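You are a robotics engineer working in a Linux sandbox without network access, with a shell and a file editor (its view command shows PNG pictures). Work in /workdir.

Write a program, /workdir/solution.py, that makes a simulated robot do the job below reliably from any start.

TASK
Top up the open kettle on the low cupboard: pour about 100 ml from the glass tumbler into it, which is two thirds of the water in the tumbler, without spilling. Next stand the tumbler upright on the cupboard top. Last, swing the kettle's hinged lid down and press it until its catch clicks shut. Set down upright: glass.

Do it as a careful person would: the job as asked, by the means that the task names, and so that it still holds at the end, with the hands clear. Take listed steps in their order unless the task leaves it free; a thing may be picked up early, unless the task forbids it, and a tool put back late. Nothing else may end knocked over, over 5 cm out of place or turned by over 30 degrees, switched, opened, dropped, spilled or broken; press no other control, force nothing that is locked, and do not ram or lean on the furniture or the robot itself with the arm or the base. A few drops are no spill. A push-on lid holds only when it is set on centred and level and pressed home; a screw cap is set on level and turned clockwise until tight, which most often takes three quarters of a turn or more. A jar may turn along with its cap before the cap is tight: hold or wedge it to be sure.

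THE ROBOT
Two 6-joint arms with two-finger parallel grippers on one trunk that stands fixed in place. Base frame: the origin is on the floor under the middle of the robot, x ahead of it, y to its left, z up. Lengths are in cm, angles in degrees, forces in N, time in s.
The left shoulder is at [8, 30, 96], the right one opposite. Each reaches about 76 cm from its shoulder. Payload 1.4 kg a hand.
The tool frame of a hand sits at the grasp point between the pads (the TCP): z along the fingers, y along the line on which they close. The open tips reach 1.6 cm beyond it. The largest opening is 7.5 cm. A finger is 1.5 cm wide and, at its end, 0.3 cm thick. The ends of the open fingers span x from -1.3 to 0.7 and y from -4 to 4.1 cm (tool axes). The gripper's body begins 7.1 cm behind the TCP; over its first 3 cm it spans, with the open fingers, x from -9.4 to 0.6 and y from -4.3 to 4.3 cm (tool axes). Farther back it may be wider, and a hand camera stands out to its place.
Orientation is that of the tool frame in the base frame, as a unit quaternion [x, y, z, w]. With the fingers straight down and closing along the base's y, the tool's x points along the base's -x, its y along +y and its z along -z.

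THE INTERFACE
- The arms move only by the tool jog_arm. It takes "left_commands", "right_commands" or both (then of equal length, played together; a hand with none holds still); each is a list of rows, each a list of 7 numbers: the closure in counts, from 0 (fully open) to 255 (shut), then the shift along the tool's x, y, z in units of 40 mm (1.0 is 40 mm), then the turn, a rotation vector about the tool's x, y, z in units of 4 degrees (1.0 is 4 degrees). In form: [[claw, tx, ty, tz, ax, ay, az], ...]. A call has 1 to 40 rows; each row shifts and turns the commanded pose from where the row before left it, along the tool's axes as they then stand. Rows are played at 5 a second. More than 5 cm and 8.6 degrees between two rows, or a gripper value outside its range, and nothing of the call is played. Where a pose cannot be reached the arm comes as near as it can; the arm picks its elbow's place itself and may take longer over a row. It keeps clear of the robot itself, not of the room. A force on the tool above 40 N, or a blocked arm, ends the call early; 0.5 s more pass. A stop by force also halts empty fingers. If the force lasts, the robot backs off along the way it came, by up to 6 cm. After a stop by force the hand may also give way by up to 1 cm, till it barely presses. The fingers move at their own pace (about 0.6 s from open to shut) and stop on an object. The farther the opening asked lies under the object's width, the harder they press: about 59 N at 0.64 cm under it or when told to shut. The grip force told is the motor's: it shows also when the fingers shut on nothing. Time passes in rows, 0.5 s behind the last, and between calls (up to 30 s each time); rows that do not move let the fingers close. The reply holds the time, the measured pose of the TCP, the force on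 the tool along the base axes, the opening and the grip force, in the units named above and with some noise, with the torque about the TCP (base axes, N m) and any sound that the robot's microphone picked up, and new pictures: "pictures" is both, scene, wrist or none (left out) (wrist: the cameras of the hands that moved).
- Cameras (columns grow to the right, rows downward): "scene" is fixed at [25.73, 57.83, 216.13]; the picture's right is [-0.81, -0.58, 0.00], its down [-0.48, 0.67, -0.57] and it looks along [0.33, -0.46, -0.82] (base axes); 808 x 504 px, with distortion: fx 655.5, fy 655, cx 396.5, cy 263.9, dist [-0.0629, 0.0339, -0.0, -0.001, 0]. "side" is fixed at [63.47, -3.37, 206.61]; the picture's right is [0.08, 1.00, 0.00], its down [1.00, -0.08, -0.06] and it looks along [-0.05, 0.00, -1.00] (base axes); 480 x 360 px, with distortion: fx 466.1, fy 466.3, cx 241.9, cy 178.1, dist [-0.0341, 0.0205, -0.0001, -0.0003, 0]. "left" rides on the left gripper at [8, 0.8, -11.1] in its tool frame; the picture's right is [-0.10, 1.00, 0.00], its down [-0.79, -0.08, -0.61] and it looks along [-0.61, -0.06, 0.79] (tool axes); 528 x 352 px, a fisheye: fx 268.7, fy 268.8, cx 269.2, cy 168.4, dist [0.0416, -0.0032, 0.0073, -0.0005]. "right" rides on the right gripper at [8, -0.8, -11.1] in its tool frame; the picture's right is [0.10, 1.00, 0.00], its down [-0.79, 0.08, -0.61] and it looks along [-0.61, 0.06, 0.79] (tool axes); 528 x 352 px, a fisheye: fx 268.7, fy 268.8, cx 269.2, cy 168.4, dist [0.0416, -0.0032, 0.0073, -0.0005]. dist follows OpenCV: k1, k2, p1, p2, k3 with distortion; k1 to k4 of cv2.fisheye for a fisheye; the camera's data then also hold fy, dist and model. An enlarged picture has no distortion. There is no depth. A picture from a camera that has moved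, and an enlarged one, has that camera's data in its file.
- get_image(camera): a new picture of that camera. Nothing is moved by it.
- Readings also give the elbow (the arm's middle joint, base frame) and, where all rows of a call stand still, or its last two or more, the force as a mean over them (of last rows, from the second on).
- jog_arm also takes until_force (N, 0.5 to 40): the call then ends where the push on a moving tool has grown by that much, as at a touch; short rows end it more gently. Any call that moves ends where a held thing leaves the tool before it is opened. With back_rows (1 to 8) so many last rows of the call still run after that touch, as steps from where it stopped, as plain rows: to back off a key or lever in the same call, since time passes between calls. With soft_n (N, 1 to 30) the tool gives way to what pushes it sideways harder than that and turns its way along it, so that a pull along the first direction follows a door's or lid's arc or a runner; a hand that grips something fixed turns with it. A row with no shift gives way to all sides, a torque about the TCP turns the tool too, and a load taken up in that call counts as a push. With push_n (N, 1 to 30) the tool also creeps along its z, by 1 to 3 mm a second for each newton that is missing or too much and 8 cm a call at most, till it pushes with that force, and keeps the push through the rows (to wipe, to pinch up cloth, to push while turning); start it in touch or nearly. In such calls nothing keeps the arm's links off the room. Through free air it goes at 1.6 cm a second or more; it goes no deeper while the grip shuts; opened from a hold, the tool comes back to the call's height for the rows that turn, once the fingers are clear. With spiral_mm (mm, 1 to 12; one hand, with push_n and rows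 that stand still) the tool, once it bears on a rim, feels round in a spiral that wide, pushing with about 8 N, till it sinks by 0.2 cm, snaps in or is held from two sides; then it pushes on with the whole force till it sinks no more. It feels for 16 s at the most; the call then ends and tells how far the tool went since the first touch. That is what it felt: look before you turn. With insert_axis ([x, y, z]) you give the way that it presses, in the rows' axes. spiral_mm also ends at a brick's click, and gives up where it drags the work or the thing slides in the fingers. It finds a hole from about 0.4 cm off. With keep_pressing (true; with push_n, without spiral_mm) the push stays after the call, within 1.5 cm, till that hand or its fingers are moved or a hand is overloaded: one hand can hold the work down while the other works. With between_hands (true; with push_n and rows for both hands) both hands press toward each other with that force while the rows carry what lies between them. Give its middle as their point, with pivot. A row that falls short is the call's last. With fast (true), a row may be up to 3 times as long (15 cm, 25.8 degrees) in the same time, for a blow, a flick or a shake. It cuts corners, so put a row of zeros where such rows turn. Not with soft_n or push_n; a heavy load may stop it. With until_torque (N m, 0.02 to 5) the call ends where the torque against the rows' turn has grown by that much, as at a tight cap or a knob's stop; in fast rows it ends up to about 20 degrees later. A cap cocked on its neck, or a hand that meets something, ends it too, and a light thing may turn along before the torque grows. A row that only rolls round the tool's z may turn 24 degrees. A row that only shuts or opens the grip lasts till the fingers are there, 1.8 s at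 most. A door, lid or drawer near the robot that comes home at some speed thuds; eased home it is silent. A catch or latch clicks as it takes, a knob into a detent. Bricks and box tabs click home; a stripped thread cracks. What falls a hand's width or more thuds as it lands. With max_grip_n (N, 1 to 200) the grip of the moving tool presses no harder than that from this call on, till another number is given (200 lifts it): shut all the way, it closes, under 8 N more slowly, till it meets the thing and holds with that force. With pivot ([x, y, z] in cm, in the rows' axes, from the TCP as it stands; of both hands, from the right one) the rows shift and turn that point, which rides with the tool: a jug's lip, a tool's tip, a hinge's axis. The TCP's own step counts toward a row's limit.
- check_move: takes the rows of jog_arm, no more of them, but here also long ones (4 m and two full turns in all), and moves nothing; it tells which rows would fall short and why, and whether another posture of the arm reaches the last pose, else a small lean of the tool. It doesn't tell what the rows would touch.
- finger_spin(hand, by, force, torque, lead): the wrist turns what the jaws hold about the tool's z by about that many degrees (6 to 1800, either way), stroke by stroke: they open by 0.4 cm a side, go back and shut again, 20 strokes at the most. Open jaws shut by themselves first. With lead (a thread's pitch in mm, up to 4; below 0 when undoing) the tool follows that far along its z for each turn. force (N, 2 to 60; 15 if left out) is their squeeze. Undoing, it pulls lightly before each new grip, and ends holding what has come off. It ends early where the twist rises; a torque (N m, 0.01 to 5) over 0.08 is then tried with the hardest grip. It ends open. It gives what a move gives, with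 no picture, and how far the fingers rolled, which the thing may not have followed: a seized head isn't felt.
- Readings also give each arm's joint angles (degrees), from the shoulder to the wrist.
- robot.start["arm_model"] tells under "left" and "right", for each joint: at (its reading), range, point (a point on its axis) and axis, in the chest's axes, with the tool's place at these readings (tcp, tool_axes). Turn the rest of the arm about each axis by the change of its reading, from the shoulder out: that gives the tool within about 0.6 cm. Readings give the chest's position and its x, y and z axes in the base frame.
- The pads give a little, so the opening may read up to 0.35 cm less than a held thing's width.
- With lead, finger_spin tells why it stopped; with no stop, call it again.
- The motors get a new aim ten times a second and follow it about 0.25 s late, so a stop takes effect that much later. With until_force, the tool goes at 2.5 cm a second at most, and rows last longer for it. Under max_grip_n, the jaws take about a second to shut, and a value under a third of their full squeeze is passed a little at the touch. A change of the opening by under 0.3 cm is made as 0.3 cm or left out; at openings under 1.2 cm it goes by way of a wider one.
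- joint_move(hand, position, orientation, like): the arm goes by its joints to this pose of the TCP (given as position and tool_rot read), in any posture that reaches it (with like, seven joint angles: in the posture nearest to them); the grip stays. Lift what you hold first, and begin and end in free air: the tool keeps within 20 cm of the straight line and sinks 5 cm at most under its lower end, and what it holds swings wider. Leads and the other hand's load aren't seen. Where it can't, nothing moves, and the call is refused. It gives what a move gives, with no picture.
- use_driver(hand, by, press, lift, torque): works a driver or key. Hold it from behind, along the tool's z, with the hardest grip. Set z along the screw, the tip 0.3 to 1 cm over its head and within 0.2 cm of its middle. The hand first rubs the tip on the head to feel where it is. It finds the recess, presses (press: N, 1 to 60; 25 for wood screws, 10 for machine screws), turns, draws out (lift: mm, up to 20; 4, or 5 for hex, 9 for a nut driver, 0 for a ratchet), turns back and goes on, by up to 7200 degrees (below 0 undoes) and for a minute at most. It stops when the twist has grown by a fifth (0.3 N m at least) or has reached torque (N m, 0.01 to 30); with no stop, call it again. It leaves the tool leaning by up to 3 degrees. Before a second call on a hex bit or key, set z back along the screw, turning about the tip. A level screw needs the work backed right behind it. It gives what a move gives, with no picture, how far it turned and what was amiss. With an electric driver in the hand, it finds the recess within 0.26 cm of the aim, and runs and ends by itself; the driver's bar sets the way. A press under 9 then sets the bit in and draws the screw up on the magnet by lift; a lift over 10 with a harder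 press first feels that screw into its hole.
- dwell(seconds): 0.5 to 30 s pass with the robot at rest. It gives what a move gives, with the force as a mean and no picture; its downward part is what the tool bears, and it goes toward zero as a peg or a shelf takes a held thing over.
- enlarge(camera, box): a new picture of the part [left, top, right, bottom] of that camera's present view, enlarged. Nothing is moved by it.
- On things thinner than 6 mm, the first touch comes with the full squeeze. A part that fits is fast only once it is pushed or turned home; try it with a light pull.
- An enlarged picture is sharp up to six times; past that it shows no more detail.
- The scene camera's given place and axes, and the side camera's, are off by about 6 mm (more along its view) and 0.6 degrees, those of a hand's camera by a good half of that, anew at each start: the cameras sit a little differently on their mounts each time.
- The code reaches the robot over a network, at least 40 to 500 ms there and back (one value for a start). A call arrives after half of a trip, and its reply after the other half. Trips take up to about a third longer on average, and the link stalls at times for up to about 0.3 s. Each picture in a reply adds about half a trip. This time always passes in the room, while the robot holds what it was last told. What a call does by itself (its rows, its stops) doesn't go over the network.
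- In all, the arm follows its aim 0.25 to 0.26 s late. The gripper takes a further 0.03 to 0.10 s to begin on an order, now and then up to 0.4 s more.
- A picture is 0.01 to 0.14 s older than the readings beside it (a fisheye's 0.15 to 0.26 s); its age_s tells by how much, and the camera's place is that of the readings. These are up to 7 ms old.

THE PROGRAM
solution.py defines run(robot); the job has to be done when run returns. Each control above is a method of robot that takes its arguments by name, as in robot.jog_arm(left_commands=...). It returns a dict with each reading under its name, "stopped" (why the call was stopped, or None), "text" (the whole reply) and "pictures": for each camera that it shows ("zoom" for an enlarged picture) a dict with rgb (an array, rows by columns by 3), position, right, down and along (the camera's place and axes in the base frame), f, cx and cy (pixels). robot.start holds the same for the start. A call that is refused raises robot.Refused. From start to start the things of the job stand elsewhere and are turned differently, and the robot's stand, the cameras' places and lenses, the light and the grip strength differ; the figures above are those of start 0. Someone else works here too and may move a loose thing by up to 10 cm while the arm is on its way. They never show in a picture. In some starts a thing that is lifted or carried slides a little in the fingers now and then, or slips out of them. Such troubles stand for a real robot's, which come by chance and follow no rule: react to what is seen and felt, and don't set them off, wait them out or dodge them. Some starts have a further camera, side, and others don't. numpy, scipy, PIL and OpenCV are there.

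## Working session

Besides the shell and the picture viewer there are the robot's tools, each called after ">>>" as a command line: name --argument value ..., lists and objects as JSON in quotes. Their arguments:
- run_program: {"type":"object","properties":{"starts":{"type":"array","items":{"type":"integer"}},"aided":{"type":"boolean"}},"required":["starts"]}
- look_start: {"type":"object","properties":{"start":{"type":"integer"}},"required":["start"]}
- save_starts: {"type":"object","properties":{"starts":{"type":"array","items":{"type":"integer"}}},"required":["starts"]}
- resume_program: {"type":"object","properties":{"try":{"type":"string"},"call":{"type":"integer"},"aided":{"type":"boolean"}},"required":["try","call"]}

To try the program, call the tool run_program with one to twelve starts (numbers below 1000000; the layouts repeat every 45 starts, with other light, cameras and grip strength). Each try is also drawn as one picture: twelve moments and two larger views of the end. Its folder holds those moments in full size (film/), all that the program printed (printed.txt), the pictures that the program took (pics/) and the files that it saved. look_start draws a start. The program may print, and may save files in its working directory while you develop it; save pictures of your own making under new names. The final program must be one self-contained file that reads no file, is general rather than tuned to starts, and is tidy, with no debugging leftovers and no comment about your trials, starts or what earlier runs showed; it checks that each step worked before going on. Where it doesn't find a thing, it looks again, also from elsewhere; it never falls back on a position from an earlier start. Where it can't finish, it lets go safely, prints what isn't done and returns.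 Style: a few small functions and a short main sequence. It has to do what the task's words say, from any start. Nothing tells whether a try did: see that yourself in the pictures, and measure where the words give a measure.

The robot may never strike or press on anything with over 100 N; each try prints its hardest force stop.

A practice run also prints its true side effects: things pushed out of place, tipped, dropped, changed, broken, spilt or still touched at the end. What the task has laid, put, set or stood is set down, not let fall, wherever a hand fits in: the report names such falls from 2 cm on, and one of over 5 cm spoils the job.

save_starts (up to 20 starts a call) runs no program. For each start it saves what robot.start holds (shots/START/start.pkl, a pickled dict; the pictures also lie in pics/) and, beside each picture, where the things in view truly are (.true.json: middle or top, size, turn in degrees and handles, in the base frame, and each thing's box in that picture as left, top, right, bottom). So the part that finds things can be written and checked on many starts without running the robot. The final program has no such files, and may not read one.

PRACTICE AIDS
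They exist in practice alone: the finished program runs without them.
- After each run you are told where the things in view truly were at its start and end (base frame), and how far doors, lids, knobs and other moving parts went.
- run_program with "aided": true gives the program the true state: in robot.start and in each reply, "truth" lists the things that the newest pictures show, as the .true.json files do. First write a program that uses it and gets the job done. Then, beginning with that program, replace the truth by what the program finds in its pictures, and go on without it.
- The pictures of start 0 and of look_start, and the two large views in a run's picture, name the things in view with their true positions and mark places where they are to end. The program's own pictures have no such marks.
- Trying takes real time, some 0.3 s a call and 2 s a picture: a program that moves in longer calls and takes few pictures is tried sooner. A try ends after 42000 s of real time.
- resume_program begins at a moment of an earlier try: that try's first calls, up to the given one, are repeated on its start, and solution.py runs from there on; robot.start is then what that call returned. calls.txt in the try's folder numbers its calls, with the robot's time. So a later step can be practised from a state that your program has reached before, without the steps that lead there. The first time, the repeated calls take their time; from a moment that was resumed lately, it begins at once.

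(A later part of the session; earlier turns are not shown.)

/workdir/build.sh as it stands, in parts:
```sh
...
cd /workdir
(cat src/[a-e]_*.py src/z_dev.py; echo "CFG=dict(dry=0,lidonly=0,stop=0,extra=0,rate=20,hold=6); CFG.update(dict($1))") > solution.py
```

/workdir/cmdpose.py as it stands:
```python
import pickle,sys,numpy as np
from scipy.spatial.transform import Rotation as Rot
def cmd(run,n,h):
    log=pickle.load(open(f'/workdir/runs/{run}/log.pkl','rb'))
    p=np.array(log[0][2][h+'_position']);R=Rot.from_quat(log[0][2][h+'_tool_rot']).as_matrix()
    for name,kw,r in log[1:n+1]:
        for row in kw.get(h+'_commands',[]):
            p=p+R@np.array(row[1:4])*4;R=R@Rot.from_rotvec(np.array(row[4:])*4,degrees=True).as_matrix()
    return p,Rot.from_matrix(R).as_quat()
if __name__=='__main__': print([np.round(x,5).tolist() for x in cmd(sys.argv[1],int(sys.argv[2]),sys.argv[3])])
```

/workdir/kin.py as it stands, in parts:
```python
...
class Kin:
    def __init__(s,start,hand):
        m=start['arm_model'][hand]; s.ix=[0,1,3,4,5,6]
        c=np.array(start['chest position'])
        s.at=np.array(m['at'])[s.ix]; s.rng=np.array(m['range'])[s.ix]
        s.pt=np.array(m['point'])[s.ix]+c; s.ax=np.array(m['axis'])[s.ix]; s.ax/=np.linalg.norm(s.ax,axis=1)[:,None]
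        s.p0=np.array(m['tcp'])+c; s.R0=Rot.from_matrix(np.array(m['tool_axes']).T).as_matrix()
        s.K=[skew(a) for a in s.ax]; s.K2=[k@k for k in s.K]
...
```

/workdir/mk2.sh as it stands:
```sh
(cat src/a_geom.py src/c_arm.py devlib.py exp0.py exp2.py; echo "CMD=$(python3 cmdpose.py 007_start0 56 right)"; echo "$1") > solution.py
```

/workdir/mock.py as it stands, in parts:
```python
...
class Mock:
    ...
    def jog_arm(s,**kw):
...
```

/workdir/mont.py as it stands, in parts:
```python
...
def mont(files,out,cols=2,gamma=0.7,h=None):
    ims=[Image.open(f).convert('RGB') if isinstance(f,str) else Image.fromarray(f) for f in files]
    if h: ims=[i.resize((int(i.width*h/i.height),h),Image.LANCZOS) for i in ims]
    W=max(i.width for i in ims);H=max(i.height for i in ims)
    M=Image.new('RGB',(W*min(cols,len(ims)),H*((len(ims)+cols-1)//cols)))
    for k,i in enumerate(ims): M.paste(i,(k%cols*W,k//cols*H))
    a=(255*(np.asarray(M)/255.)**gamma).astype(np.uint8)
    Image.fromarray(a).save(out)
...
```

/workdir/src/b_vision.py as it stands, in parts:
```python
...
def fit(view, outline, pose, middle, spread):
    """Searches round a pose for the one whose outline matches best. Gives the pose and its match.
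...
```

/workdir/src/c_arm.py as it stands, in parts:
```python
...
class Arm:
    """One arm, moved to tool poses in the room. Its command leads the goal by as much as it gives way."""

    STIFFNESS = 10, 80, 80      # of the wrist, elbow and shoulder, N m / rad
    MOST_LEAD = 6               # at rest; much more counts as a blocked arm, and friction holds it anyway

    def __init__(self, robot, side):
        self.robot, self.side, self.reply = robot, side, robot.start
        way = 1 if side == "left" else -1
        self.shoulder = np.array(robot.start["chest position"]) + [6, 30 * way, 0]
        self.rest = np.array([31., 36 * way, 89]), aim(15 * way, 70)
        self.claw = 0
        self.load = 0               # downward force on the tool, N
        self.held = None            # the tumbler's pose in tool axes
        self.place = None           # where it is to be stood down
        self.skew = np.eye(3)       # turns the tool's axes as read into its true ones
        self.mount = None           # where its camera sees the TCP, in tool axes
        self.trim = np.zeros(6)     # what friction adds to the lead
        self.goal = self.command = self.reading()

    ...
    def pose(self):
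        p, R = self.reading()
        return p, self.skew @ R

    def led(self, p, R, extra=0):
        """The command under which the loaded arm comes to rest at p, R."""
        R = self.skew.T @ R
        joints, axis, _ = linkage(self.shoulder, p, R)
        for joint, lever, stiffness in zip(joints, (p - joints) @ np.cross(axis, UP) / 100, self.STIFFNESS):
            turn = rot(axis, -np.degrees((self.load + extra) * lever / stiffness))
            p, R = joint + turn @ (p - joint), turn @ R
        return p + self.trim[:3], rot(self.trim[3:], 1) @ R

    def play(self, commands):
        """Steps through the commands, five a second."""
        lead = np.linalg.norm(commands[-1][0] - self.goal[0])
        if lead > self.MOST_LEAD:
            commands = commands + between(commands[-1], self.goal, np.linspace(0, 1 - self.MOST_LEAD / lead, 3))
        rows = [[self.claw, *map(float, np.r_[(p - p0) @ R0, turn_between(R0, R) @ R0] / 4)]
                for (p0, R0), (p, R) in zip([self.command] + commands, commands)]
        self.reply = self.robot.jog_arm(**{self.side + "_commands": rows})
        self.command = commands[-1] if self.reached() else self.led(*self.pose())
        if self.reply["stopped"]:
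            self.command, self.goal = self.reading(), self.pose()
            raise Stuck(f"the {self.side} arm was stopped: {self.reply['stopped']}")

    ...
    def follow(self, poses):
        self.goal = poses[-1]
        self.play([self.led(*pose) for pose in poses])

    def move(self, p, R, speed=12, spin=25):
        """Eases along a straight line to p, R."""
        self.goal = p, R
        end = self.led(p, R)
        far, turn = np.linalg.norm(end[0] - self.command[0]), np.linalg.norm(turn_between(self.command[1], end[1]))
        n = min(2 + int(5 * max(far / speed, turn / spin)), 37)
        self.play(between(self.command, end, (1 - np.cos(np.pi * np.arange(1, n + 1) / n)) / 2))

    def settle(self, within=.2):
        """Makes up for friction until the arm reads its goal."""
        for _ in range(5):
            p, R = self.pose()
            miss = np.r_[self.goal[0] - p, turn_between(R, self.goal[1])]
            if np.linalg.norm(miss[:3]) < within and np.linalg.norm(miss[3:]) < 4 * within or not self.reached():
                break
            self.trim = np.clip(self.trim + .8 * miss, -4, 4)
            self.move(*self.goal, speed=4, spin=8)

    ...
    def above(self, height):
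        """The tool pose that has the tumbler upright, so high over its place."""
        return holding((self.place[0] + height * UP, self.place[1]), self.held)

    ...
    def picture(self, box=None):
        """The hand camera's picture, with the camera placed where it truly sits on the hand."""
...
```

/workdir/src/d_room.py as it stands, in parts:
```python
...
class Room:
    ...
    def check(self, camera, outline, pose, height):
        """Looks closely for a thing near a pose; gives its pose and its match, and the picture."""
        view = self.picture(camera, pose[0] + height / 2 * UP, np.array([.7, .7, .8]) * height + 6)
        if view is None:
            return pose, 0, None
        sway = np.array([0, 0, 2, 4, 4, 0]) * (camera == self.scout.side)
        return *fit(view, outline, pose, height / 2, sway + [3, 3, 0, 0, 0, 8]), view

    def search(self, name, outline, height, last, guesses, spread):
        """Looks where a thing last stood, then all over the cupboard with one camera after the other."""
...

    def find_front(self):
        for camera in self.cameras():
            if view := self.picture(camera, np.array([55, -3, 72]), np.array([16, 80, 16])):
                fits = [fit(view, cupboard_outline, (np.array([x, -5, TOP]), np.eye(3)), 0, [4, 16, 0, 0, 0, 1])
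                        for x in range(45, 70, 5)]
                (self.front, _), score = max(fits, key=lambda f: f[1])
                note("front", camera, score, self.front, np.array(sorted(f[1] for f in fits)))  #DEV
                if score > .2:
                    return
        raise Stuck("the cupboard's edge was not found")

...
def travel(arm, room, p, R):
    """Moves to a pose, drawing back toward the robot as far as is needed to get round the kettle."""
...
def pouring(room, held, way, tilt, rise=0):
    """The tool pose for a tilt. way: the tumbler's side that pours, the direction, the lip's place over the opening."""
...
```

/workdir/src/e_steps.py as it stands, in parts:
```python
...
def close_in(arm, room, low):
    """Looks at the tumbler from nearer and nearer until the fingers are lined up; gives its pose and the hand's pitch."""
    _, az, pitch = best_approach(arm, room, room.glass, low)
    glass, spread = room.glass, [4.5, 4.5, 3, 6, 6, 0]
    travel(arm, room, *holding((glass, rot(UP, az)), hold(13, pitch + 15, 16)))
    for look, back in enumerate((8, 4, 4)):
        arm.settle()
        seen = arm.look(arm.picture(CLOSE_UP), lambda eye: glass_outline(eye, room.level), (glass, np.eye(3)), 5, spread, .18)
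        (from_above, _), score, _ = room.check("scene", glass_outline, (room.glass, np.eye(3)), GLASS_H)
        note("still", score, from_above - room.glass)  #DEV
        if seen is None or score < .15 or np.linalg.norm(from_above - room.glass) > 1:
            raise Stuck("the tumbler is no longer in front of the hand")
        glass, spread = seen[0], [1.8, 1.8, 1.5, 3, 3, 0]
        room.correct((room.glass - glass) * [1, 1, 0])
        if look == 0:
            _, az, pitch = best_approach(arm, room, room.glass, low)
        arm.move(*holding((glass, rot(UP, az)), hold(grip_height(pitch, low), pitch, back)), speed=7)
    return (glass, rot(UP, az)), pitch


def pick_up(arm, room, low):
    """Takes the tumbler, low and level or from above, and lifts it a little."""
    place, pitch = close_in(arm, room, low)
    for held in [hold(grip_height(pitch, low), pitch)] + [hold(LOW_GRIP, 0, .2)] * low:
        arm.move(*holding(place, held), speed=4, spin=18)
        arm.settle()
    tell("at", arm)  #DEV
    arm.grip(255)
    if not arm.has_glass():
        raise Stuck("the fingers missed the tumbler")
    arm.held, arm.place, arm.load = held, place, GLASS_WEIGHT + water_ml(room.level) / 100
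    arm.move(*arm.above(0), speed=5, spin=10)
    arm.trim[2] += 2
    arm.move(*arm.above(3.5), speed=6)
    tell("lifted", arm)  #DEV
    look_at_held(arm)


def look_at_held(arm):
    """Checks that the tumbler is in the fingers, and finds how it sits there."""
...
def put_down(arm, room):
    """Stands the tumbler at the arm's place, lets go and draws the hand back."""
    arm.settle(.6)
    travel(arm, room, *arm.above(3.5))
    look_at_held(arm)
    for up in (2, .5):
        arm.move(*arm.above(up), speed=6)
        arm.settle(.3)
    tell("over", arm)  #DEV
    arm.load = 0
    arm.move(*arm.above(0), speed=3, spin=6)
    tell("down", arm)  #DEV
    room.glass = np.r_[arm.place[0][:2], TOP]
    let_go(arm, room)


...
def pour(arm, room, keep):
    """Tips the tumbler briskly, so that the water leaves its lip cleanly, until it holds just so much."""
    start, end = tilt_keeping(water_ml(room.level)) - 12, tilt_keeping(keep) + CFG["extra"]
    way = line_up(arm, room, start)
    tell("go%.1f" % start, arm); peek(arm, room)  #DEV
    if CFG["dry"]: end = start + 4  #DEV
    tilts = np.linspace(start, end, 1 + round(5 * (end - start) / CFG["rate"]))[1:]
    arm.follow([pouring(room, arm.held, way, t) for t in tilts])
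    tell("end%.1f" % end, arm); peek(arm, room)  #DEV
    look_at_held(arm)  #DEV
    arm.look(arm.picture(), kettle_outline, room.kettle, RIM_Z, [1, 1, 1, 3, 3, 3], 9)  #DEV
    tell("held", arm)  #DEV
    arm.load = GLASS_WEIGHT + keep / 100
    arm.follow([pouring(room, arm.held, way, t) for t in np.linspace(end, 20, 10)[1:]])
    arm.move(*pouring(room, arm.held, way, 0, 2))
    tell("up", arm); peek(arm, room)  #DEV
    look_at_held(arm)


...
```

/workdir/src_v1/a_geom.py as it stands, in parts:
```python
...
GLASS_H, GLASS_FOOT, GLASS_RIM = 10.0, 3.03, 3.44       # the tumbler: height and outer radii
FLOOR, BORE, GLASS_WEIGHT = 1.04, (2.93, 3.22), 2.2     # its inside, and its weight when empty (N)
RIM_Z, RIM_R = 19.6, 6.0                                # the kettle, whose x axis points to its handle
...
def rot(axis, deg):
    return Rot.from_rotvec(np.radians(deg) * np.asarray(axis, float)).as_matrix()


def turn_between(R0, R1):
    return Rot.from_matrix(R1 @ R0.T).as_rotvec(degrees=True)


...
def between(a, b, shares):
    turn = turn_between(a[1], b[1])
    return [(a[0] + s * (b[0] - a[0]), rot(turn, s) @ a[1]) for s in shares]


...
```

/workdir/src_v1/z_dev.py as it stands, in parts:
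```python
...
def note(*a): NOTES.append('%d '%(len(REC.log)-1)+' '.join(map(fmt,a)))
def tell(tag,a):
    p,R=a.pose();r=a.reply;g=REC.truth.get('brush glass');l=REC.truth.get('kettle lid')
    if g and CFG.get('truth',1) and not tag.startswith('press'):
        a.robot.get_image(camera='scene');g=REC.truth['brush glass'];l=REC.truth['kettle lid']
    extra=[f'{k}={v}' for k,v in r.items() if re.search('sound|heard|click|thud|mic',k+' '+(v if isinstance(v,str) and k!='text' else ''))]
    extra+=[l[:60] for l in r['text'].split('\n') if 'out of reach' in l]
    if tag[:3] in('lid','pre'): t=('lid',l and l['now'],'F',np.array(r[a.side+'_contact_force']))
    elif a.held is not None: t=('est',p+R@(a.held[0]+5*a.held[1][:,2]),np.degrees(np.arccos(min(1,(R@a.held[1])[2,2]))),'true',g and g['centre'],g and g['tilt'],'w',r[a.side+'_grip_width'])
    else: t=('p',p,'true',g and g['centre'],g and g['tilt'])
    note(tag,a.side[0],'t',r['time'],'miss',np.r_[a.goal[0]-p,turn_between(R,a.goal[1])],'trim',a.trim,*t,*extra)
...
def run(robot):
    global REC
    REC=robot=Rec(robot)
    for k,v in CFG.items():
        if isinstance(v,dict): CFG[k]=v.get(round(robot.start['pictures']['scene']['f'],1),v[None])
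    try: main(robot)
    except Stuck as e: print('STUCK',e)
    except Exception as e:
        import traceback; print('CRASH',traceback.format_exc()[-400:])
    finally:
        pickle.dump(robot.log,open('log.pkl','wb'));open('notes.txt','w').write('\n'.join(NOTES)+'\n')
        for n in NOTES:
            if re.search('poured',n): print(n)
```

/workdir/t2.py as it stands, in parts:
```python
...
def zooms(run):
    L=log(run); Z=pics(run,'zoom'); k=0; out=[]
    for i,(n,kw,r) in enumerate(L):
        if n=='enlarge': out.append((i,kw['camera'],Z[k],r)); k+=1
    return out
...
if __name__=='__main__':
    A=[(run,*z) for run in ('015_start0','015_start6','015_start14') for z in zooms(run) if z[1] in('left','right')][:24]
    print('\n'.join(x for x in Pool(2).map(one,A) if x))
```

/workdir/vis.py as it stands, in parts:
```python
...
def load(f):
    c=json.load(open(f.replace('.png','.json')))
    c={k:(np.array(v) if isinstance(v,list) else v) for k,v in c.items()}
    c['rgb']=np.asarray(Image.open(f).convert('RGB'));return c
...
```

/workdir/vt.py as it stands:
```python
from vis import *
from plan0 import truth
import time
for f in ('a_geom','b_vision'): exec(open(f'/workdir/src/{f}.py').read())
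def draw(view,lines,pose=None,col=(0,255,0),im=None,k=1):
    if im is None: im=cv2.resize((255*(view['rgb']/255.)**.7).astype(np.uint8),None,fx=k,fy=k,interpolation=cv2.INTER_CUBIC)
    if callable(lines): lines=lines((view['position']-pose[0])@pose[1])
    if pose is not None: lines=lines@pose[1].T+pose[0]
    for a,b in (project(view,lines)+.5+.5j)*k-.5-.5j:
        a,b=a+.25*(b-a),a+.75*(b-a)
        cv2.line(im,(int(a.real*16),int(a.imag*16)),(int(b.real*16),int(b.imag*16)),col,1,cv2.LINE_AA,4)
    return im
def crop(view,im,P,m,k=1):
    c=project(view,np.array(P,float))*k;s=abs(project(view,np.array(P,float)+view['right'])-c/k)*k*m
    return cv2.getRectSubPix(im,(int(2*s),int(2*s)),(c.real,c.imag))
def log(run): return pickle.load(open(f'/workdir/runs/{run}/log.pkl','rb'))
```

```bash
cd /workdir && cat > leads.py <<'E'
from vt import *
import sys
def leads(run,h):
    L=log(run);rd=lambda r:(np.array(r[h+'_position']),Rot.from_quat(r[h+'_tool_rot']).as_matrix())
    p,R=rd(L[0][2]);ok=True;out=[]
    for i,(n,kw,r) in enumerate(L[1:],1):
        rows=kw.get(h+'_commands')
        if not rows: continue
        hist=[]
        for row in rows:
            p=p+R@np.array(row[1:4])*4;R=R@Rot.from_rotvec(np.array(row[4:])*4,degrees=True).as_matrix();hist.append(p)
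        q,Q=rd(r)
        if 'out of reach' in r['text']: ok=False
        out.append((i,len(rows),ok,np.linalg.norm(p-q),np.linalg.norm(turn_between(Q,R)),max(x[2] for x in hist)-q[2],r['stopped'] and r['stopped'][:60],r[h+'_joint angles'],r[h+'_contact_force']))
        if r['stopped']: p,R=q,Q;ok=True
    return out
if __name__=='__main__':
  for run in sys.argv[1:]:
    for h in('left','right'):
        for o in leads(run,h):
            if o[2] and (o[3]>6 or o[6]): print(run,h,o[0],o[1],'lead %.1f rot %.1f peak %.1f'%o[3:6],*o[6:])
E
python3 leads.py 016_start14 015_start14 011_start0 015_start0 016_start1 | cut -c1-200; sed -n '97,108p' runs/016_start1/calls.txt | tr '\n' ';'; python3 - <<'E'
from vt import *
L=log('016_start14')
for i in range(88,106):
    n,kw,r=L[i]
    if n=='jog_arm': print(i,len(kw['right_commands']),r['right_position'],[l[40:200] for l in r['text'].split('\n') if 'out of reach' in l])
E
```

```text
016_start14 right 101 9 lead 6.6 rot 8.8 peak 8.0 None [43.5, 71.6, 0.0, 60.9, -44.2, 114.2, -0.5] [5.5, 5.2, -7.5]
016_start14 right 104 8 lead 10.5 rot 15.4 peak 11.9 stopped in row 8 (right hand): the arm was blocked; the comm [43.3, 68.3, 0.0, 58.9, -29.8, 114.1, -1.7] [1.5, 0.4, -2.6]
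015_start14 left 31 2 lead 6.0 rot 8.8 peak 5.7 None [3.2, 43.3, 0.0, 88.1, -10.5, 89.2, 0.1] [0.2, -0.1, -6.6]
015_start14 right 67 3 lead 7.0 rot 9.3 peak 7.0 None [44.0, 73.4, 0.0, 64.7, -50.9, 114.5, 0.0] [2.5, 2.4, -9.0]
015_start14 right 68 3 lead 8.6 rot 12.1 peak 8.5 stopped in row 3 (right hand): the arm was blocked; the comm [44.0, 73.1, 0.0, 64.8, -49.2, 114.8, 0.2] [0.6, 0.7, -1.1]
015_start0 left 28 3 lead 6.1 rot 8.2 peak 5.8 None [18.6, 56.7, 0.0, 64.4, 4.1, 76.5, -5.2] [11.1, -2.5, -6.3]
015_start0 left 29 3 lead 6.2 rot 8.9 peak 5.9 None [18.5, 56.0, 0.0, 64.5, 4.1, 76.4, -5.2] [5.5, -1.9, -6.5]
015_start0 right 65 3 lead 6.6 rot 9.2 peak 6.5 None [41.5, 65.7, 0.0, 82.5, -56.8, 106.1, -2.3] [3.3, 2.7, -9.5]
015_start0 right 66 3 lead 6.9 rot 10.0 peak 6.8 None [41.5, 65.1, 0.0, 82.4, -56.7, 106.1, -2.3] [-1.0, -0.9, -6.5]
015_start0 right 67 2 lead 7.3 rot 10.7 peak 7.1 None [41.5, 65.0, 0.0, 82.4, -56.8, 106.1, -2.0] [0.8, -0.8, -6.8]
015_start0 right 68 2 lead 7.2 rot 10.6 peak 7.1 None [41.5, 65.0, 0.0, 82.1, -57.2, 106.1, -2.1] [0.7, 0.7, -3.6]
015_start0 right 70 6 lead 6.5 rot 9.2 peak 6.5 None [41.5, 56.8, 0.0, 82.1, -50.5, 106.1, -2.1] [3.4, 3.1, -7.7]
016_start1 right 72 9 lead 6.1 rot 8.5 peak 6.3 None [40.8, 59.4, 0.0, 87.0, -54.8, 101.7, 0.6] [4.1, 2.5, -6.8]
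016_start1 right 75 8 lead 6.9 rot 9.9 peak 7.1 None [40.8, 53.8, 0.0, 86.9, -49.0, 101.7, 0.6] [1.1, 0.0, -6.8]
97 121.5 s get_image;98 121.7 s enlarge;99 123.9 s jog_arm;100 124.0 s get_image;101 124.1 s enlarge;102 124.2 s enlarge;103 124.6 s get_image;104 125.0 s get_image;105 127.4 s jog_arm;106 129.2 s jog_arm;107 129.2 s get_image;108 129.4 s enlarge;89 2 [59.43, 12.87, 87.33] []
90 7 [63.11, 14.6, 87.59] []
91 2 [63.3, 14.51, 87.58] []
92 5 [63.42, 14.24, 85.97] []
93 2 [63.19, 14.28, 85.01] []
94 2 [63.12, 14.39, 85.03] []
95 2 [63.09, 14.38, 85.27] []
96 2 [63.09, 14.38, 85.31] []
97 2 [63.02, 14.45, 85.35] []
99 5 [62.94, 14.51, 85.35] []
100 7 [63.01, 14.47, 85.62] []
101 9 [62.87, 14.48, 88.51] []
104 8 [62.73, 14.02, 88.44] []
105 8 [63.64, 14.91, 93.9] []
```

```bash
cd /workdir && python3 - <<'E'
from vt import *
np.set_printoptions(suppress=True,linewidth=150)
L=log('016_start14')
for i in (101,104):
    print((np.array(L[i][1]['right_commands'])[:,1:]*4).round(2))
print({k:v for k,v in L[104][2].items() if k not in('text','truth') and not k.startswith('left')})
print(L[104][2]['text'][-600:])
L=log('011_start0')
for i in range(22,28):
    n,kw,r=L[i]
    if n=='jog_arm': print(i,{k:v for k,v in kw.items() if 'comm' not in k},len(kw['right_commands']),(np.array(kw['right_commands'])[:,1:].sum(0)*4).round(1),r['right_position'],r['right_joint angles'],r['right_contact_force'],r['stopped'])
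E
sed -n '100,106p' runs/016_start14/calls.txt | tr '\n' ';'
```

```text
[[-0.36  0.03  0.07  0.   -0.    0.  ]
 [-0.99  0.08  0.18  0.   -0.    0.  ]
 [-1.35  0.11  0.25  0.   -0.    0.  ]
 [-1.35  0.11  0.25  0.   -0.    0.  ]
 [-0.99  0.08  0.18  0.   -0.    0.  ]
 [-0.36  0.03  0.07  0.   -0.    0.  ]
 [ 0.    0.    0.    0.    0.    0.  ]
 [ 0.69 -0.1  -0.19 -0.03  1.15 -0.49]
 [ 0.7  -0.09 -0.18 -0.03  1.15 -0.49]]
[[-0.49  0.04  0.12  0.01 -0.03 -0.17]
 [-1.29  0.1   0.31  0.03 -0.07 -0.44]
 [-1.6   0.12  0.39  0.03 -0.09 -0.54]
 [-1.29  0.08  0.32  0.03 -0.07 -0.44]
 [-0.49  0.03  0.12  0.01 -0.03 -0.17]
 [ 0.    0.    0.    0.    0.    0.  ]
 [ 0.72 -0.07 -0.16 -0.07  1.17 -0.5 ]
 [ 0.73 -0.06 -0.15 -0.07  1.17 -0.5 ]]
{'stopped': 'stopped in row 8 (right hand): the arm was blocked; the commanded pose is now the measured one', 'time': 189.7, 'right_position': [62.73, 14.02, 88.44], 'right_tool_rot': [-0.155, 0.731, 0.083, 0.659], 'right_contact_force': [1.5, 0.4, -2.6], 'right_ft_torque': [0.03, -0.03, -0.05], 'right_grip_width': 6.36, 'right_gripper_force': 56.9, 'right_joint angles': [43.3, 68.3, 0.0, 58.9, -29.8, 114.1, -1.7], 'right_elbow': [25.3, -11.79, 105.71], "right joints allow a turn about the tool's z of": [120.0, -110.0], 'chest position': [0.01, -0.01, 96.01], 'chest axes': [[1.0, 0.0, -0.0001], [0.0, 1.0, 0.0], [0.0001, 0.0, 1.0]], 'stops so far': 1, 'stopped in row 8 (right hand)': 'the arm was blocked; the commanded pose is now the measured one', 'pictures': {}}
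 122.1]
right_position: [62.73, 14.02, 88.44]
right_tool_rot: [-0.155, 0.731, 0.083, 0.659]
right_contact_force: [1.5, 0.4, -2.6]
right_ft_torque: [0.03, -0.03, -0.05]
right_grip_width: 6.36
right_gripper_force: 56.9
right_joint angles: [43.3, 68.3, 0.0, 58.9, -29.8, 114.1, -1.7]
right_elbow: [25.3, -11.79, 105.71]
right joints allow a turn about the tool's z of: [120.0, -110.0]
chest position: [0.01, -0.01, 96.01]
chest axes: [[1.0, 0.0, -0.0001], [0.0, 1.0, 0.0], [0.0001, 0.0, 1.0]]
stops so far: 1
stopped in row 8 (right hand): the arm was blocked; the commanded pose is now the measured one
22 {} 20 [ 7.7 -7.4  0.6 -0.   0.  -0. ] [63.67, -16.49, 101.9] [10.3, 31.8, 0.0, 73.0, 16.6, 77.1, -9.1] [7.8, 0.6, 3.3] None
25 {} 4 [ 3.3  0.3  0.9 -0.8  5.   1.1] [63.63, -16.39, 101.71] [10.2, 31.6, 0.0, 74.0, 15.4, 76.5, -9.6] [1.5, 1.0, 5.7] None
26 {} 4 [ 2.8  0.3  0.7 -0.8  5.   1.1] [63.56, -16.33, 101.55] [10.2, 31.6, 0.0, 74.1, 15.6, 76.2, -9.5] [1.8, 0.5, 6.2] None
27 {} 4 [ 2.8  0.3  0.7 -0.8  5.   1.1] [63.83, -16.0, 102.13] [10.3, 31.5, 0.0, 74.1, 14.2, 75.5, -9.6] [-0.4, -0.2, -0.1] stopped in row 4 (right hand): the arm was blocked (hand on something outside); the commanded pose is now the measured one
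100 182.0 s jog_arm;101 184.8 s jog_arm;102 185.3 s get_image;103 186.0 s enlarge;104 189.7 s jog_arm;105 192.4 s jog_arm;106 192.9 s enlarge;
```

```bash
cd /workdir && python3 cmdpose.py 016_start14 101 right > /tmp/c.txt; cat /tmp/c.txt; cat > solution.py <<E
import numpy as np,pickle
from scipy.spatial.transform import Rotation as Rot
def run(robot):
    c=$(cat /tmp/c.txt)
    S={'p':np.array(c[0]),'R':Rot.from_quat(c[1]).as_matrix()};out=[];log=[]
    def go(tag,steps):
        rows=[]
        for d,w in steps:
            d=np.array(d,float);w=np.array(w,float)
            rows.append([255,*map(float,d@S['R']/4),*map(float,w@S['R']/4)]);S['p']=S['p']+d;S['R']=Rot.from_rotvec(w,degrees=True).as_matrix()@S['R']
        r=robot.jog_arm(right_commands=rows)
        q=np.array(r['right_position']);Q=Rot.from_quat(r['right_tool_rot']).as_matrix()
        out.append('%s t%.1f z%.2f lead %.2f rot %.1f F%s %s %s'%(tag,r['time'],q[2],np.linalg.norm(S['p']-q),np.degrees(Rot.from_matrix(S['R']@Q.T).magnitude()),r['right_contact_force'][2],r['stopped'] and 'STOP','OOR'*('out of reach' in r['text'])))
        log.append((S['p'],S['R'],q,Q,r['right_joint angles'],r['stopped']))
        if r['stopped']:
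            for k in range(2):
                r=robot.dwell(seconds=.5);out.append('  dwell z%.2f'%r['right_position'][2])
            return True
    Z=[0,0,0]
    for k in range(22):
        if go('up',[([0,0,.3],Z)]): break
    else:
        go('up3',[([0,0,1.5],Z)]*2)
    pickle.dump(log,open('log2.pkl','wb'));open('notes.txt','w').write('\n'.join(out)+'\n')
E
```

```text
[[63.35343, 14.87675, 95.06472], [-0.0832, 0.64083, 0.15173, 0.74793]]
```

>>> resume_program --try "016_start14" --call 101

```text
start 14: the program ran to its end; ended at 195 s after 7 calls; force stops 0; side effects: brush glass is still touched; picture: runs/017_start14/film.png
truly, at the start (base frame, cm): brush glass middle [66.7, 26.2, 85.0], turned -45.0 degrees; kettle middle [72.0, -1.9, 89.8], turned 90.0 degrees; low cupboard top top [79.8, 0.0, 80.0], turned -90.0 degrees; kettle lid middle [71.9, 0.3, 105.6], turned to 81.9 degrees (shut 0.0, open 82.0); kettle base middle [83.0, -25.2, 81.1], turned -90.0 degrees
truly, at the end (base frame, cm): brush glass middle [63.8, 13.5, 85.4], turned -56.0 degrees; kettle middle [72.0, -1.9, 89.8], turned 90.0 degrees; low cupboard top top [79.8, 0.0, 80.0], turned -90.0 degrees; kettle lid middle [71.9, 0.3, 105.6], turned to 81.9 degrees (shut 0.0, open 82.0); kettle switch middle [81.7, 0.5, 82.2], turned to -0.0 degrees (shut 0.0, open 14.0); egg middle [89.0, 10.4, 82.8], turned -165.0 degrees; egg bowl middle [88.5, 8.0, 83.4], turned 0.0 degrees; egg middle [88.8, 6.2, 82.8], turned -126.0 degrees; soap pump middle [93.8, 29.0, 102.5], slid to -0.0 (shut 0.0, open 1.3); left low cupboard door middle [58.7, 19.9, 44.1], turned to 0.0 degrees (shut 0.0, open 108.0); kettle base middle [83.0, -25.2, 81.1], turned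 -90.0 degrees; kettle base cord middle [95.4, -16.1, 83.1]; kettle base plug middle [98.8, -13.0, 95.0], turned -90.0 degrees
truly, parts that move: kettle lid turns from 0 (shut) to 82 (open) degrees: 81.9 at the start, 81.9 to 81.9 on the way, 81.9 at the end; kettle switch turns from 0 (shut) to 14 (open) degrees: -0 at the start, -0 to -0 on the way, -0 at the end; soap pump slides from 0 (shut) to 13 (open) mm: -0 at the start, -0 to -0 on the way, -0 at the end; left low cupboard door turns from 0 (shut) to 108 (open) degrees: 0 at the start, 0 to 0 on the way, 0 at the end
```

```bash
cd /workdir && cat runs/017*/notes.txt
```

```text
up t186.0 z88.46 lead 6.94 rot 9.0 F-8.3 None 
up t187.4 z88.99 lead 6.70 rot 9.0 F-9.1 None 
up t188.5 z89.16 lead 6.84 rot 9.2 F-7.7 None 
up t189.8 z89.28 lead 7.02 rot 9.4 F-7.9 None 
up t191.5 z85.93 lead 10.73 rot 15.5 F-2.9 STOP 
  dwell z85.93
  dwell z85.93
```

```bash
cd /workdir && cat > ik.py <<'E'
from vt import *
from scipy.optimize import least_squares
np.set_printoptions(suppress=True,linewidth=150,precision=1)
def fk(m,q):
    p=np.array(m['tcp'],float);R=np.array(m['tool_axes']).T
    for j in (6,5,4,3,1,0):
        T=rot(np.array(m['axis'][j]),q[j]-m['at'][j]);c=np.array(m['point'][j]);p=c+T@(p-c);R=T@R
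    return p+[0,0,96],R
def jerr(m,q,p,R,P,Rc):
    p0,R0=fk(m,q)
    def res(d):
        a,A=fk(m,np.array(q)+np.insert(d,2,0));return np.r_[(a-p0)-(P-p),(turn_between(R0,A)-turn_between(R,Rc))*.3]
    return least_squares(res,np.zeros(6)).x
def calls(run,h):
    L=log(run);rd=lambda r:(np.array(r[h+'_position']),Rot.from_quat(r[h+'_tool_rot']).as_matrix())
    m=L[0][2]['arm_model'][h];p,R=rd(L[0][2]);ok=True
    for i,(n,kw,r) in enumerate(L[1:],1):
        rows=kw.get(h+'_commands')
        if not rows: continue
        for row in rows: p=p+R@np.array(row[1:4])*4;R=R@Rot.from_rotvec(np.array(row[4:])*4,degrees=True).as_matrix()
        q,Q=rd(r)
        if 'out of reach' in r['text'] or 'push_n' in kw: ok=False
        if ok: yield i,m,r,q,Q,p,R
        if r['stopped']: p,R=q,Q;ok=True
if __name__=='__main__':
    m=log('016_start14')[0][2]['arm_model']['right']
    for P,Rc,q,Q,j,s in pickle.load(open('runs/017_start14/log2.pkl','rb')): print('017',round(np.linalg.norm(P-q),2),jerr(m,j,q,Q,P,Rc),s and 'STOP')
    for run in ('015_start0','015_start14','016_start1','011_start0','015_start6','008_start0','007_start0'):
      for h in('left','right'):
        try:
          for i,m,r,q,Q,p,R in calls(run,h):
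            if np.linalg.norm(p-q)>6.3: print(run,h,i,round(np.linalg.norm(p-q),2),jerr(m,r[h+'_joint angles'],q,Q,p,R),r['stopped'] and 'STOP')
        except Exception as e: print(run,repr(e)[:50])
E
python3 ik.py
```

```text
017 6.94 [ 0.  -3.5 -1.1 -4.3  0.1  0.2] None
017 6.7 [ 0.  -3.2 -1.1 -4.6 -0.1  0.2] None
017 6.84 [ 0.  -3.  -1.7 -4.4  0.   0.2] None
017 7.02 [ 0.  -3.2 -1.6 -4.5  0.   0.2] None
017 10.73 [ 0.1 -4.4 -2.2 -8.8  0.1  0.1] STOP
015_start0 right 65 6.59 [-0.  -3.1 -1.3 -4.8  0.2  0.1] None
015_start0 right 66 6.92 [ 0.1 -2.8 -1.9 -5.3  0.3  0.1] None
015_start0 right 67 7.25 [ 0.1 -2.7 -2.3 -5.7  0.4 -0. ] None
015_start0 right 68 7.18 [ 0.2 -2.6 -2.3 -5.7  0.4 -0.1] None
015_start0 right 70 6.5 [ 0.2 -3.  -1.1 -5.   0.4 -0.1] None
015_start14 right 67 7.01 [ 0.1 -3.5 -1.3 -4.4  0.4  0.2] None
015_start14 right 68 8.62 [ 0.1 -3.6 -2.2 -6.3  0.1  0. ] STOP
016_start1 right 75 6.91 [ 0.1 -3.1 -1.3 -5.5  0.2 -0.1] None
015_start6 right 67 6.68 [ 0.1 -2.9 -1.8 -5.3  0.1  0. ] None
015_start6 right 68 6.67 [ 0.  -2.9 -1.7 -5.5  0.1  0.1] None
007_start0 right 51 6.61 [-0.1 -2.8 -2.1 -4.7  0.2 -0.2] None
007_start0 right 52 6.6 [-0.1 -2.8 -2.1 -4.7  0.2 -0.2] None
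```

```bash
cd /workdir; python3 - <<'E'
from t2 import *
Z={i:f for i,c,f,r in zooms('016_start1')}
mont([Z[i] for i in (98,101,102,108,109,126)],'pics/m.png',3,.7,520)
E
```

```text
(no output)
```

View /workdir/pics/m.png

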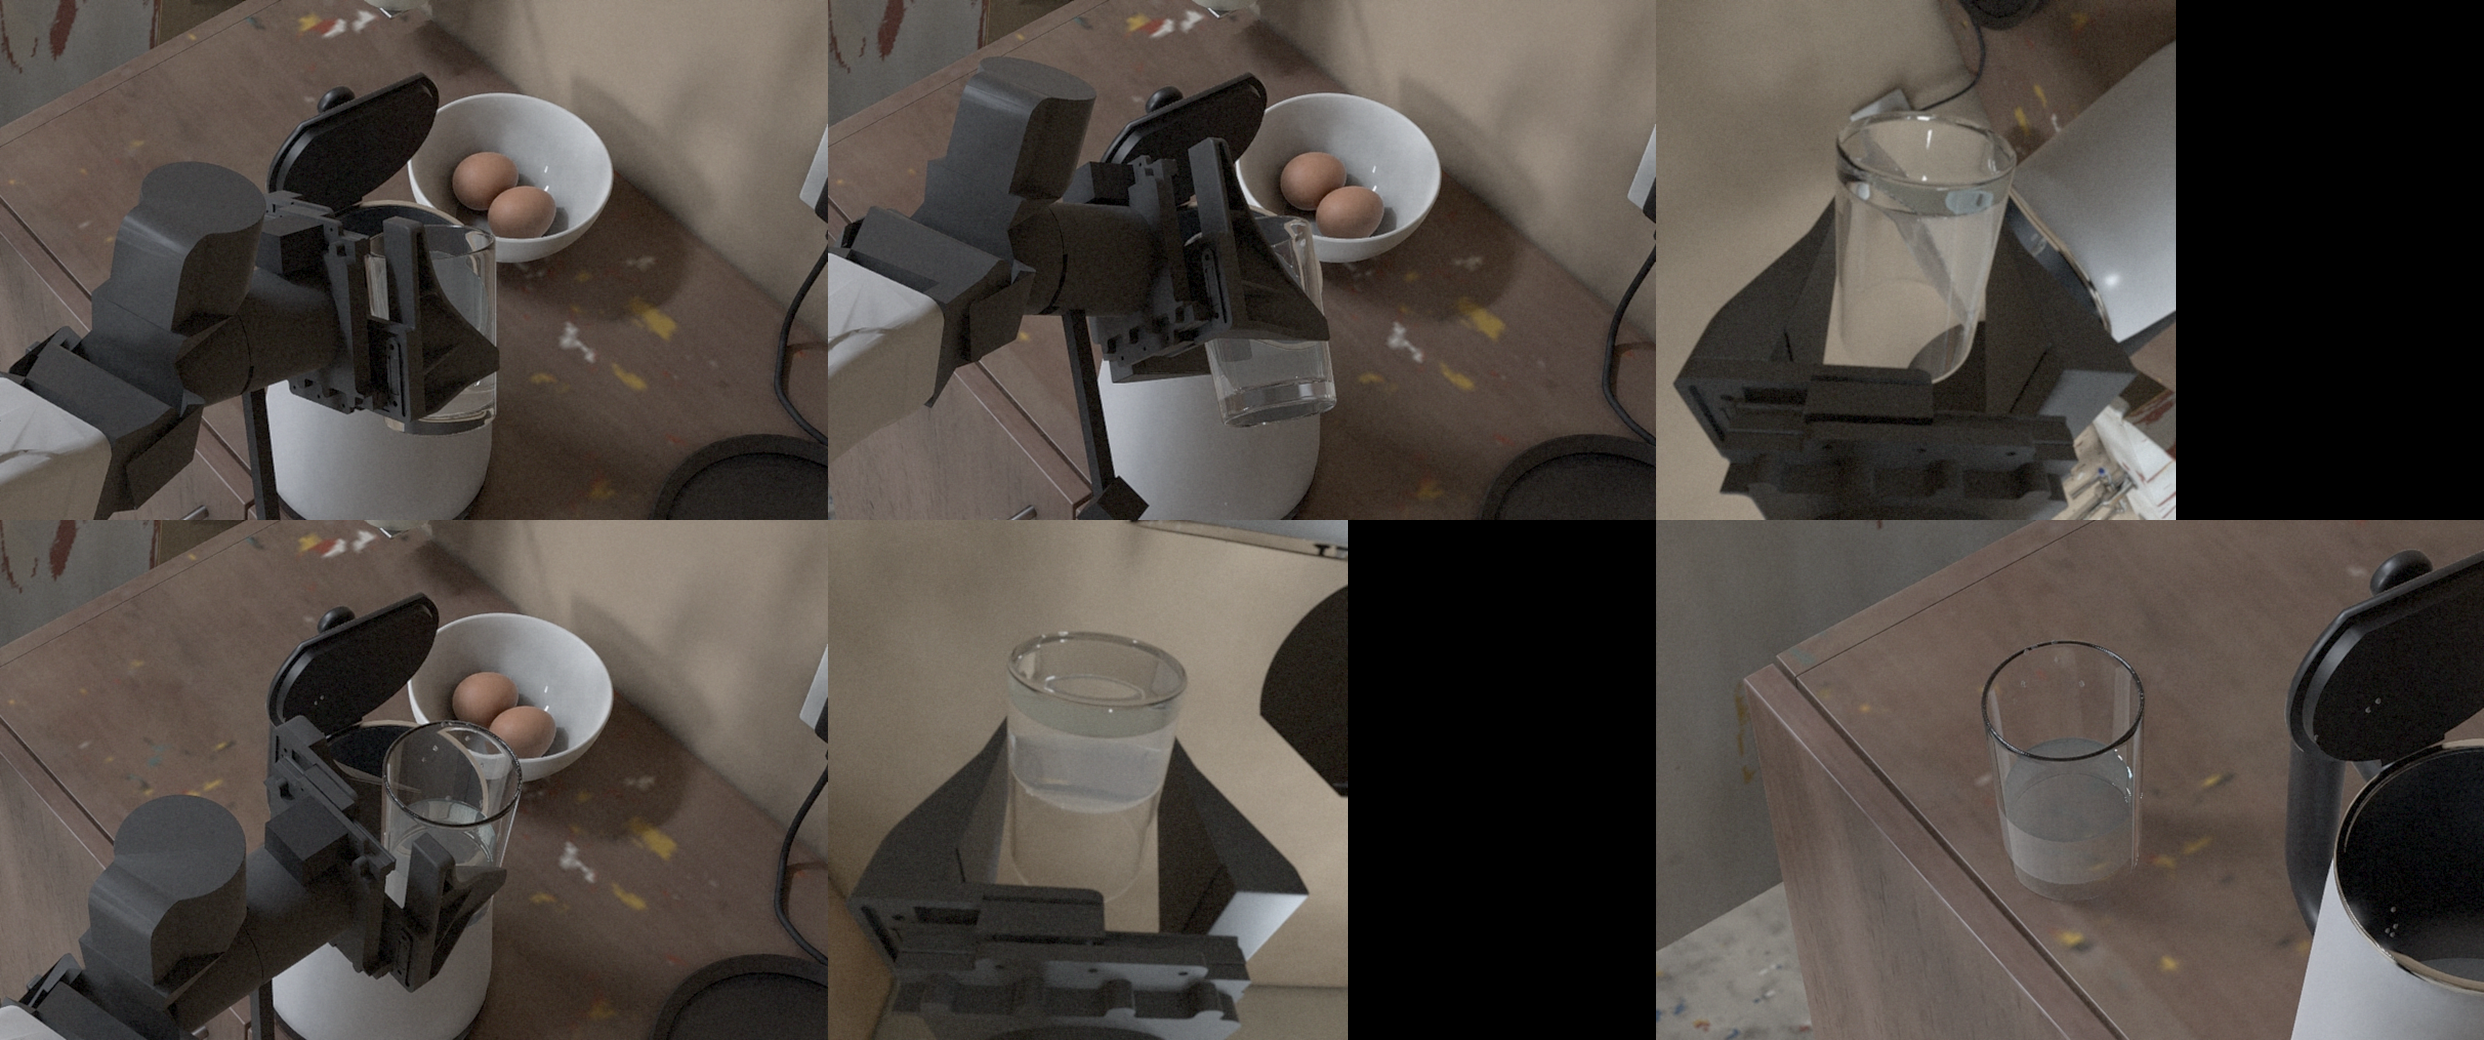

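```bash
cd /workdir && cat > t3.py <<'E'
from ik import *
for run in ('015_start0','015_start6','016_start1','016_start14','016_start11','014_start7'):
  for h in('left','right'):
    prev=None;D=[]
    for i,m,r,q,Q,p,R in calls(run,h):
        j=np.array(r[h+'_joint angles'])
        if prev is not None and r[h+'_grip_width']>7.3 and not r['stopped']: D.append((np.delete(j-prev,2),jerr(m,j,q,Q,p,R)))
        prev=j
    if len(D)<5: continue
    dq,e=np.array(D).transpose(1,0,2)
    f=lambda x:'%4.1f'%np.median(x) if len(x) else '  - '
    print(run[4:],h[0],' | '.join(f(e[dq[:,k]<-1.5,k])+' '+f(e[dq[:,k]>1.5,k]) for k in range(6)))
E
python3 t3.py
```

```text
start0 l -0.0  0.2 | -0.5  0.8 | -0.5  0.4 | -0.9  0.6 | -0.4   -  | -0.3  0.5
start0 r -0.0  0.1 | -0.2  1.0 | -0.9  0.2 | -0.4  0.5 |  0.0  0.2 | -0.4 -0.4
start6 l -0.3  0.3 | -0.4  0.5 | -0.7 -0.4 | -0.4  0.4 |   -  -0.2 | -0.5 -0.3
start6 r -0.2  0.3 | -0.2  0.7 | -0.5  0.1 | -0.2  0.6 | -0.0  0.3 | -0.4 -0.3
start1 l -0.3  0.3 | -0.5  0.6 | -0.7 -0.5 | -0.3  0.4 |   -    -  |   -  -0.1
start1 r -0.3  0.2 | -0.3  0.5 | -0.2  0.5 | -0.8  0.3 | -0.1 -0.1 | -0.1 -0.4
start14 l  0.1  0.3 | -0.9  0.4 | -0.5 -0.0 | -0.2  0.7 |   -   0.0 | -0.4 -0.1
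start14 r  0.2  0.3 | -2.6  0.7 | -0.4 -0.2 | -0.3  0.5 |  5.2  0.2 | -0.3 -1.0
start11 l -0.3  0.3 | -0.4  0.7 | -0.6  0.2 | -0.3  0.6 |   -    -  |   -    - 
start11 r -0.1  0.4 | -0.5  0.6 | -0.5 -0.1 | -0.4  0.5 | -0.1  0.2 | -0.2 -0.3
```

```bash
cd /workdir && python3 - <<'E'
def sub(f,a,b):
    s=open(f).read(); assert s.count(a)==1,(f,a,s.count(a)); open(f,'w').write(s.replace(a,b))
f='src/c_arm.py'
sub(f,'''    MOST_LEAD = 6               # at rest; much more counts as a blocked arm, and friction holds it anyway
''','')
sub(f,'''        lead = np.linalg.norm(commands[-1][0] - self.goal[0])
        if lead > self.MOST_LEAD:
            commands = commands + between(commands[-1], self.goal, np.linspace(0, 1 - self.MOST_LEAD / lead, 3))
''','')
sub(f,'''    def led(self, p, R, extra=0):
        """The command under which the loaded arm comes to rest at p, R."""''','''    def led(self, p, R, extra=0, friction=-.5):
        """The command under which the loaded arm comes to rest at p, R. friction is in degrees a joint."""''')
sub(f,'''-np.degrees((self.load + extra) * lever / stiffness))''','''-np.degrees((self.load + extra) * lever / stiffness) - friction)''')
s=open(f).read()
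a=s.index('    def move(');b=s.index('    def settle(')
s=s[:a]+'''    def move(self, p, R, speed=12, spin=25):
        """Eases along a straight line to p, R. It ends from above, where friction helps to bear the load."""
        self.goal = p, R
        over, end = self.led(p, R, friction=1 + self.load / 8), self.led(p, R)
        far, turn = np.linalg.norm(over[0] - self.command[0]), np.linalg.norm(turn_between(self.command[1], over[1]))
        n = min(2 + int(5 * max(far / speed, turn / spin)), 37)
        self.play(between(self.command, over, (1 - np.cos(np.pi * np.arange(1, n + 1) / n)) / 2) + between(over, end, [0, .5, 1]))

'''+s[b:]
s=s.replace("# what friction adds to the lead","# what the lead has proved to lack")
s=s.replace('"""Makes up for friction until the arm reads its goal."""','"""Trims the lead until the arm reads its goal."""')
open(f,'w').write(s)
f='src/e_steps.py'
sub(f,'''        (from_above, _), score, _ = room.check("scene", glass_outline, (room.glass, np.eye(3)), GLASS_H)
        note("still", score, from_above - room.glass)  #DEV
        if seen is None or score < .15 or np.linalg.norm(from_above - room.glass) > 1:
''','''        if seen is None or look < 2 and room.glass_moved():
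''')
sub(f,'''    arm.move(*arm.above(0), speed=5, spin=10)
    arm.trim[2] += 2
    arm.move(*arm.above(3.5), speed=6)
''','''    arm.move(*arm.above(3), speed=6)
''')
sub(f,'''    arm.settle(.6)
    travel(arm, room, *arm.above(3.5))
    look_at_held(arm)
    for up in (2, .5):
        arm.move(*arm.above(up), speed=6)
        arm.settle(.3)
    tell("over", arm)  #DEV
    arm.load = 0
    arm.move(*arm.above(0), speed=3, spin=6)
''','''    travel(arm, room, *arm.above(3))
    look_at_held(arm)
    arm.move(*arm.above(1.5), speed=6)
    arm.settle(.3)
    tell("over", arm)  #DEV
    arm.load, arm.goal = 0, arm.above(0)
    arm.play(between(arm.command, arm.led(*arm.goal), np.linspace(.1, 1, 10)))
''')
s=open(f).read()
a=s.index('    tell("end%.1f"');b=s.index('    arm.move(*pouring(room, arm.held, way, 0, 2))')
s=s[:a]+'''    view = arm.picture(); t0 = arm.reply["time"]; tell("end%.1f" % end, arm); pose = arm.pose()  #DEV
    arm.follow([pouring(room, arm.held, way, t) for t in [end] * CFG["hold"] + list(np.linspace(end, 20, 11)[1:])])
    k, sc = fit(view, kettle_outline, room.kettle, RIM_Z, [1, 1, 1, 3, 3, 3])  #DEV
    note("seen tilt", sc, np.degrees(np.arccos(k[1][:, 2] @ pose[1] @ arm.held[1][:, 2])), "hold", arm.reply["time"] - t0 - 2)  #DEV
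    arm.load = GLASS_WEIGHT + keep / 100
'''+s[b:]
open(f,'w').write(s)
f='src/d_room.py'
sub(f,'''    def find_front(self):''','''    def glass_moved(self):
        (foot, _), score, _ = self.check("scene", glass_outline, (self.glass, np.eye(3)), GLASS_H)
        note("still", score, foot - self.glass)  #DEV
        return score < .25 or np.linalg.norm(foot - self.glass) > 1

    def find_front(self):''')
f='src/z_dev.py'
sub(f,'''    if g and CFG.get('truth',1) and not tag.startswith('press'):''','''    if g and CFG.get('truth',1) and not tag.startswith(('press','end')):''')
sub(f,"if re.search('poured',n)","if re.search('poured|^.... ?(end|seen|go)',n)")
E
./build.sh "stop=1,extra=7,hold=0" && python3 -c "import ast;ast.parse(open('solution.py').read())"
```

```text
(no output)
```

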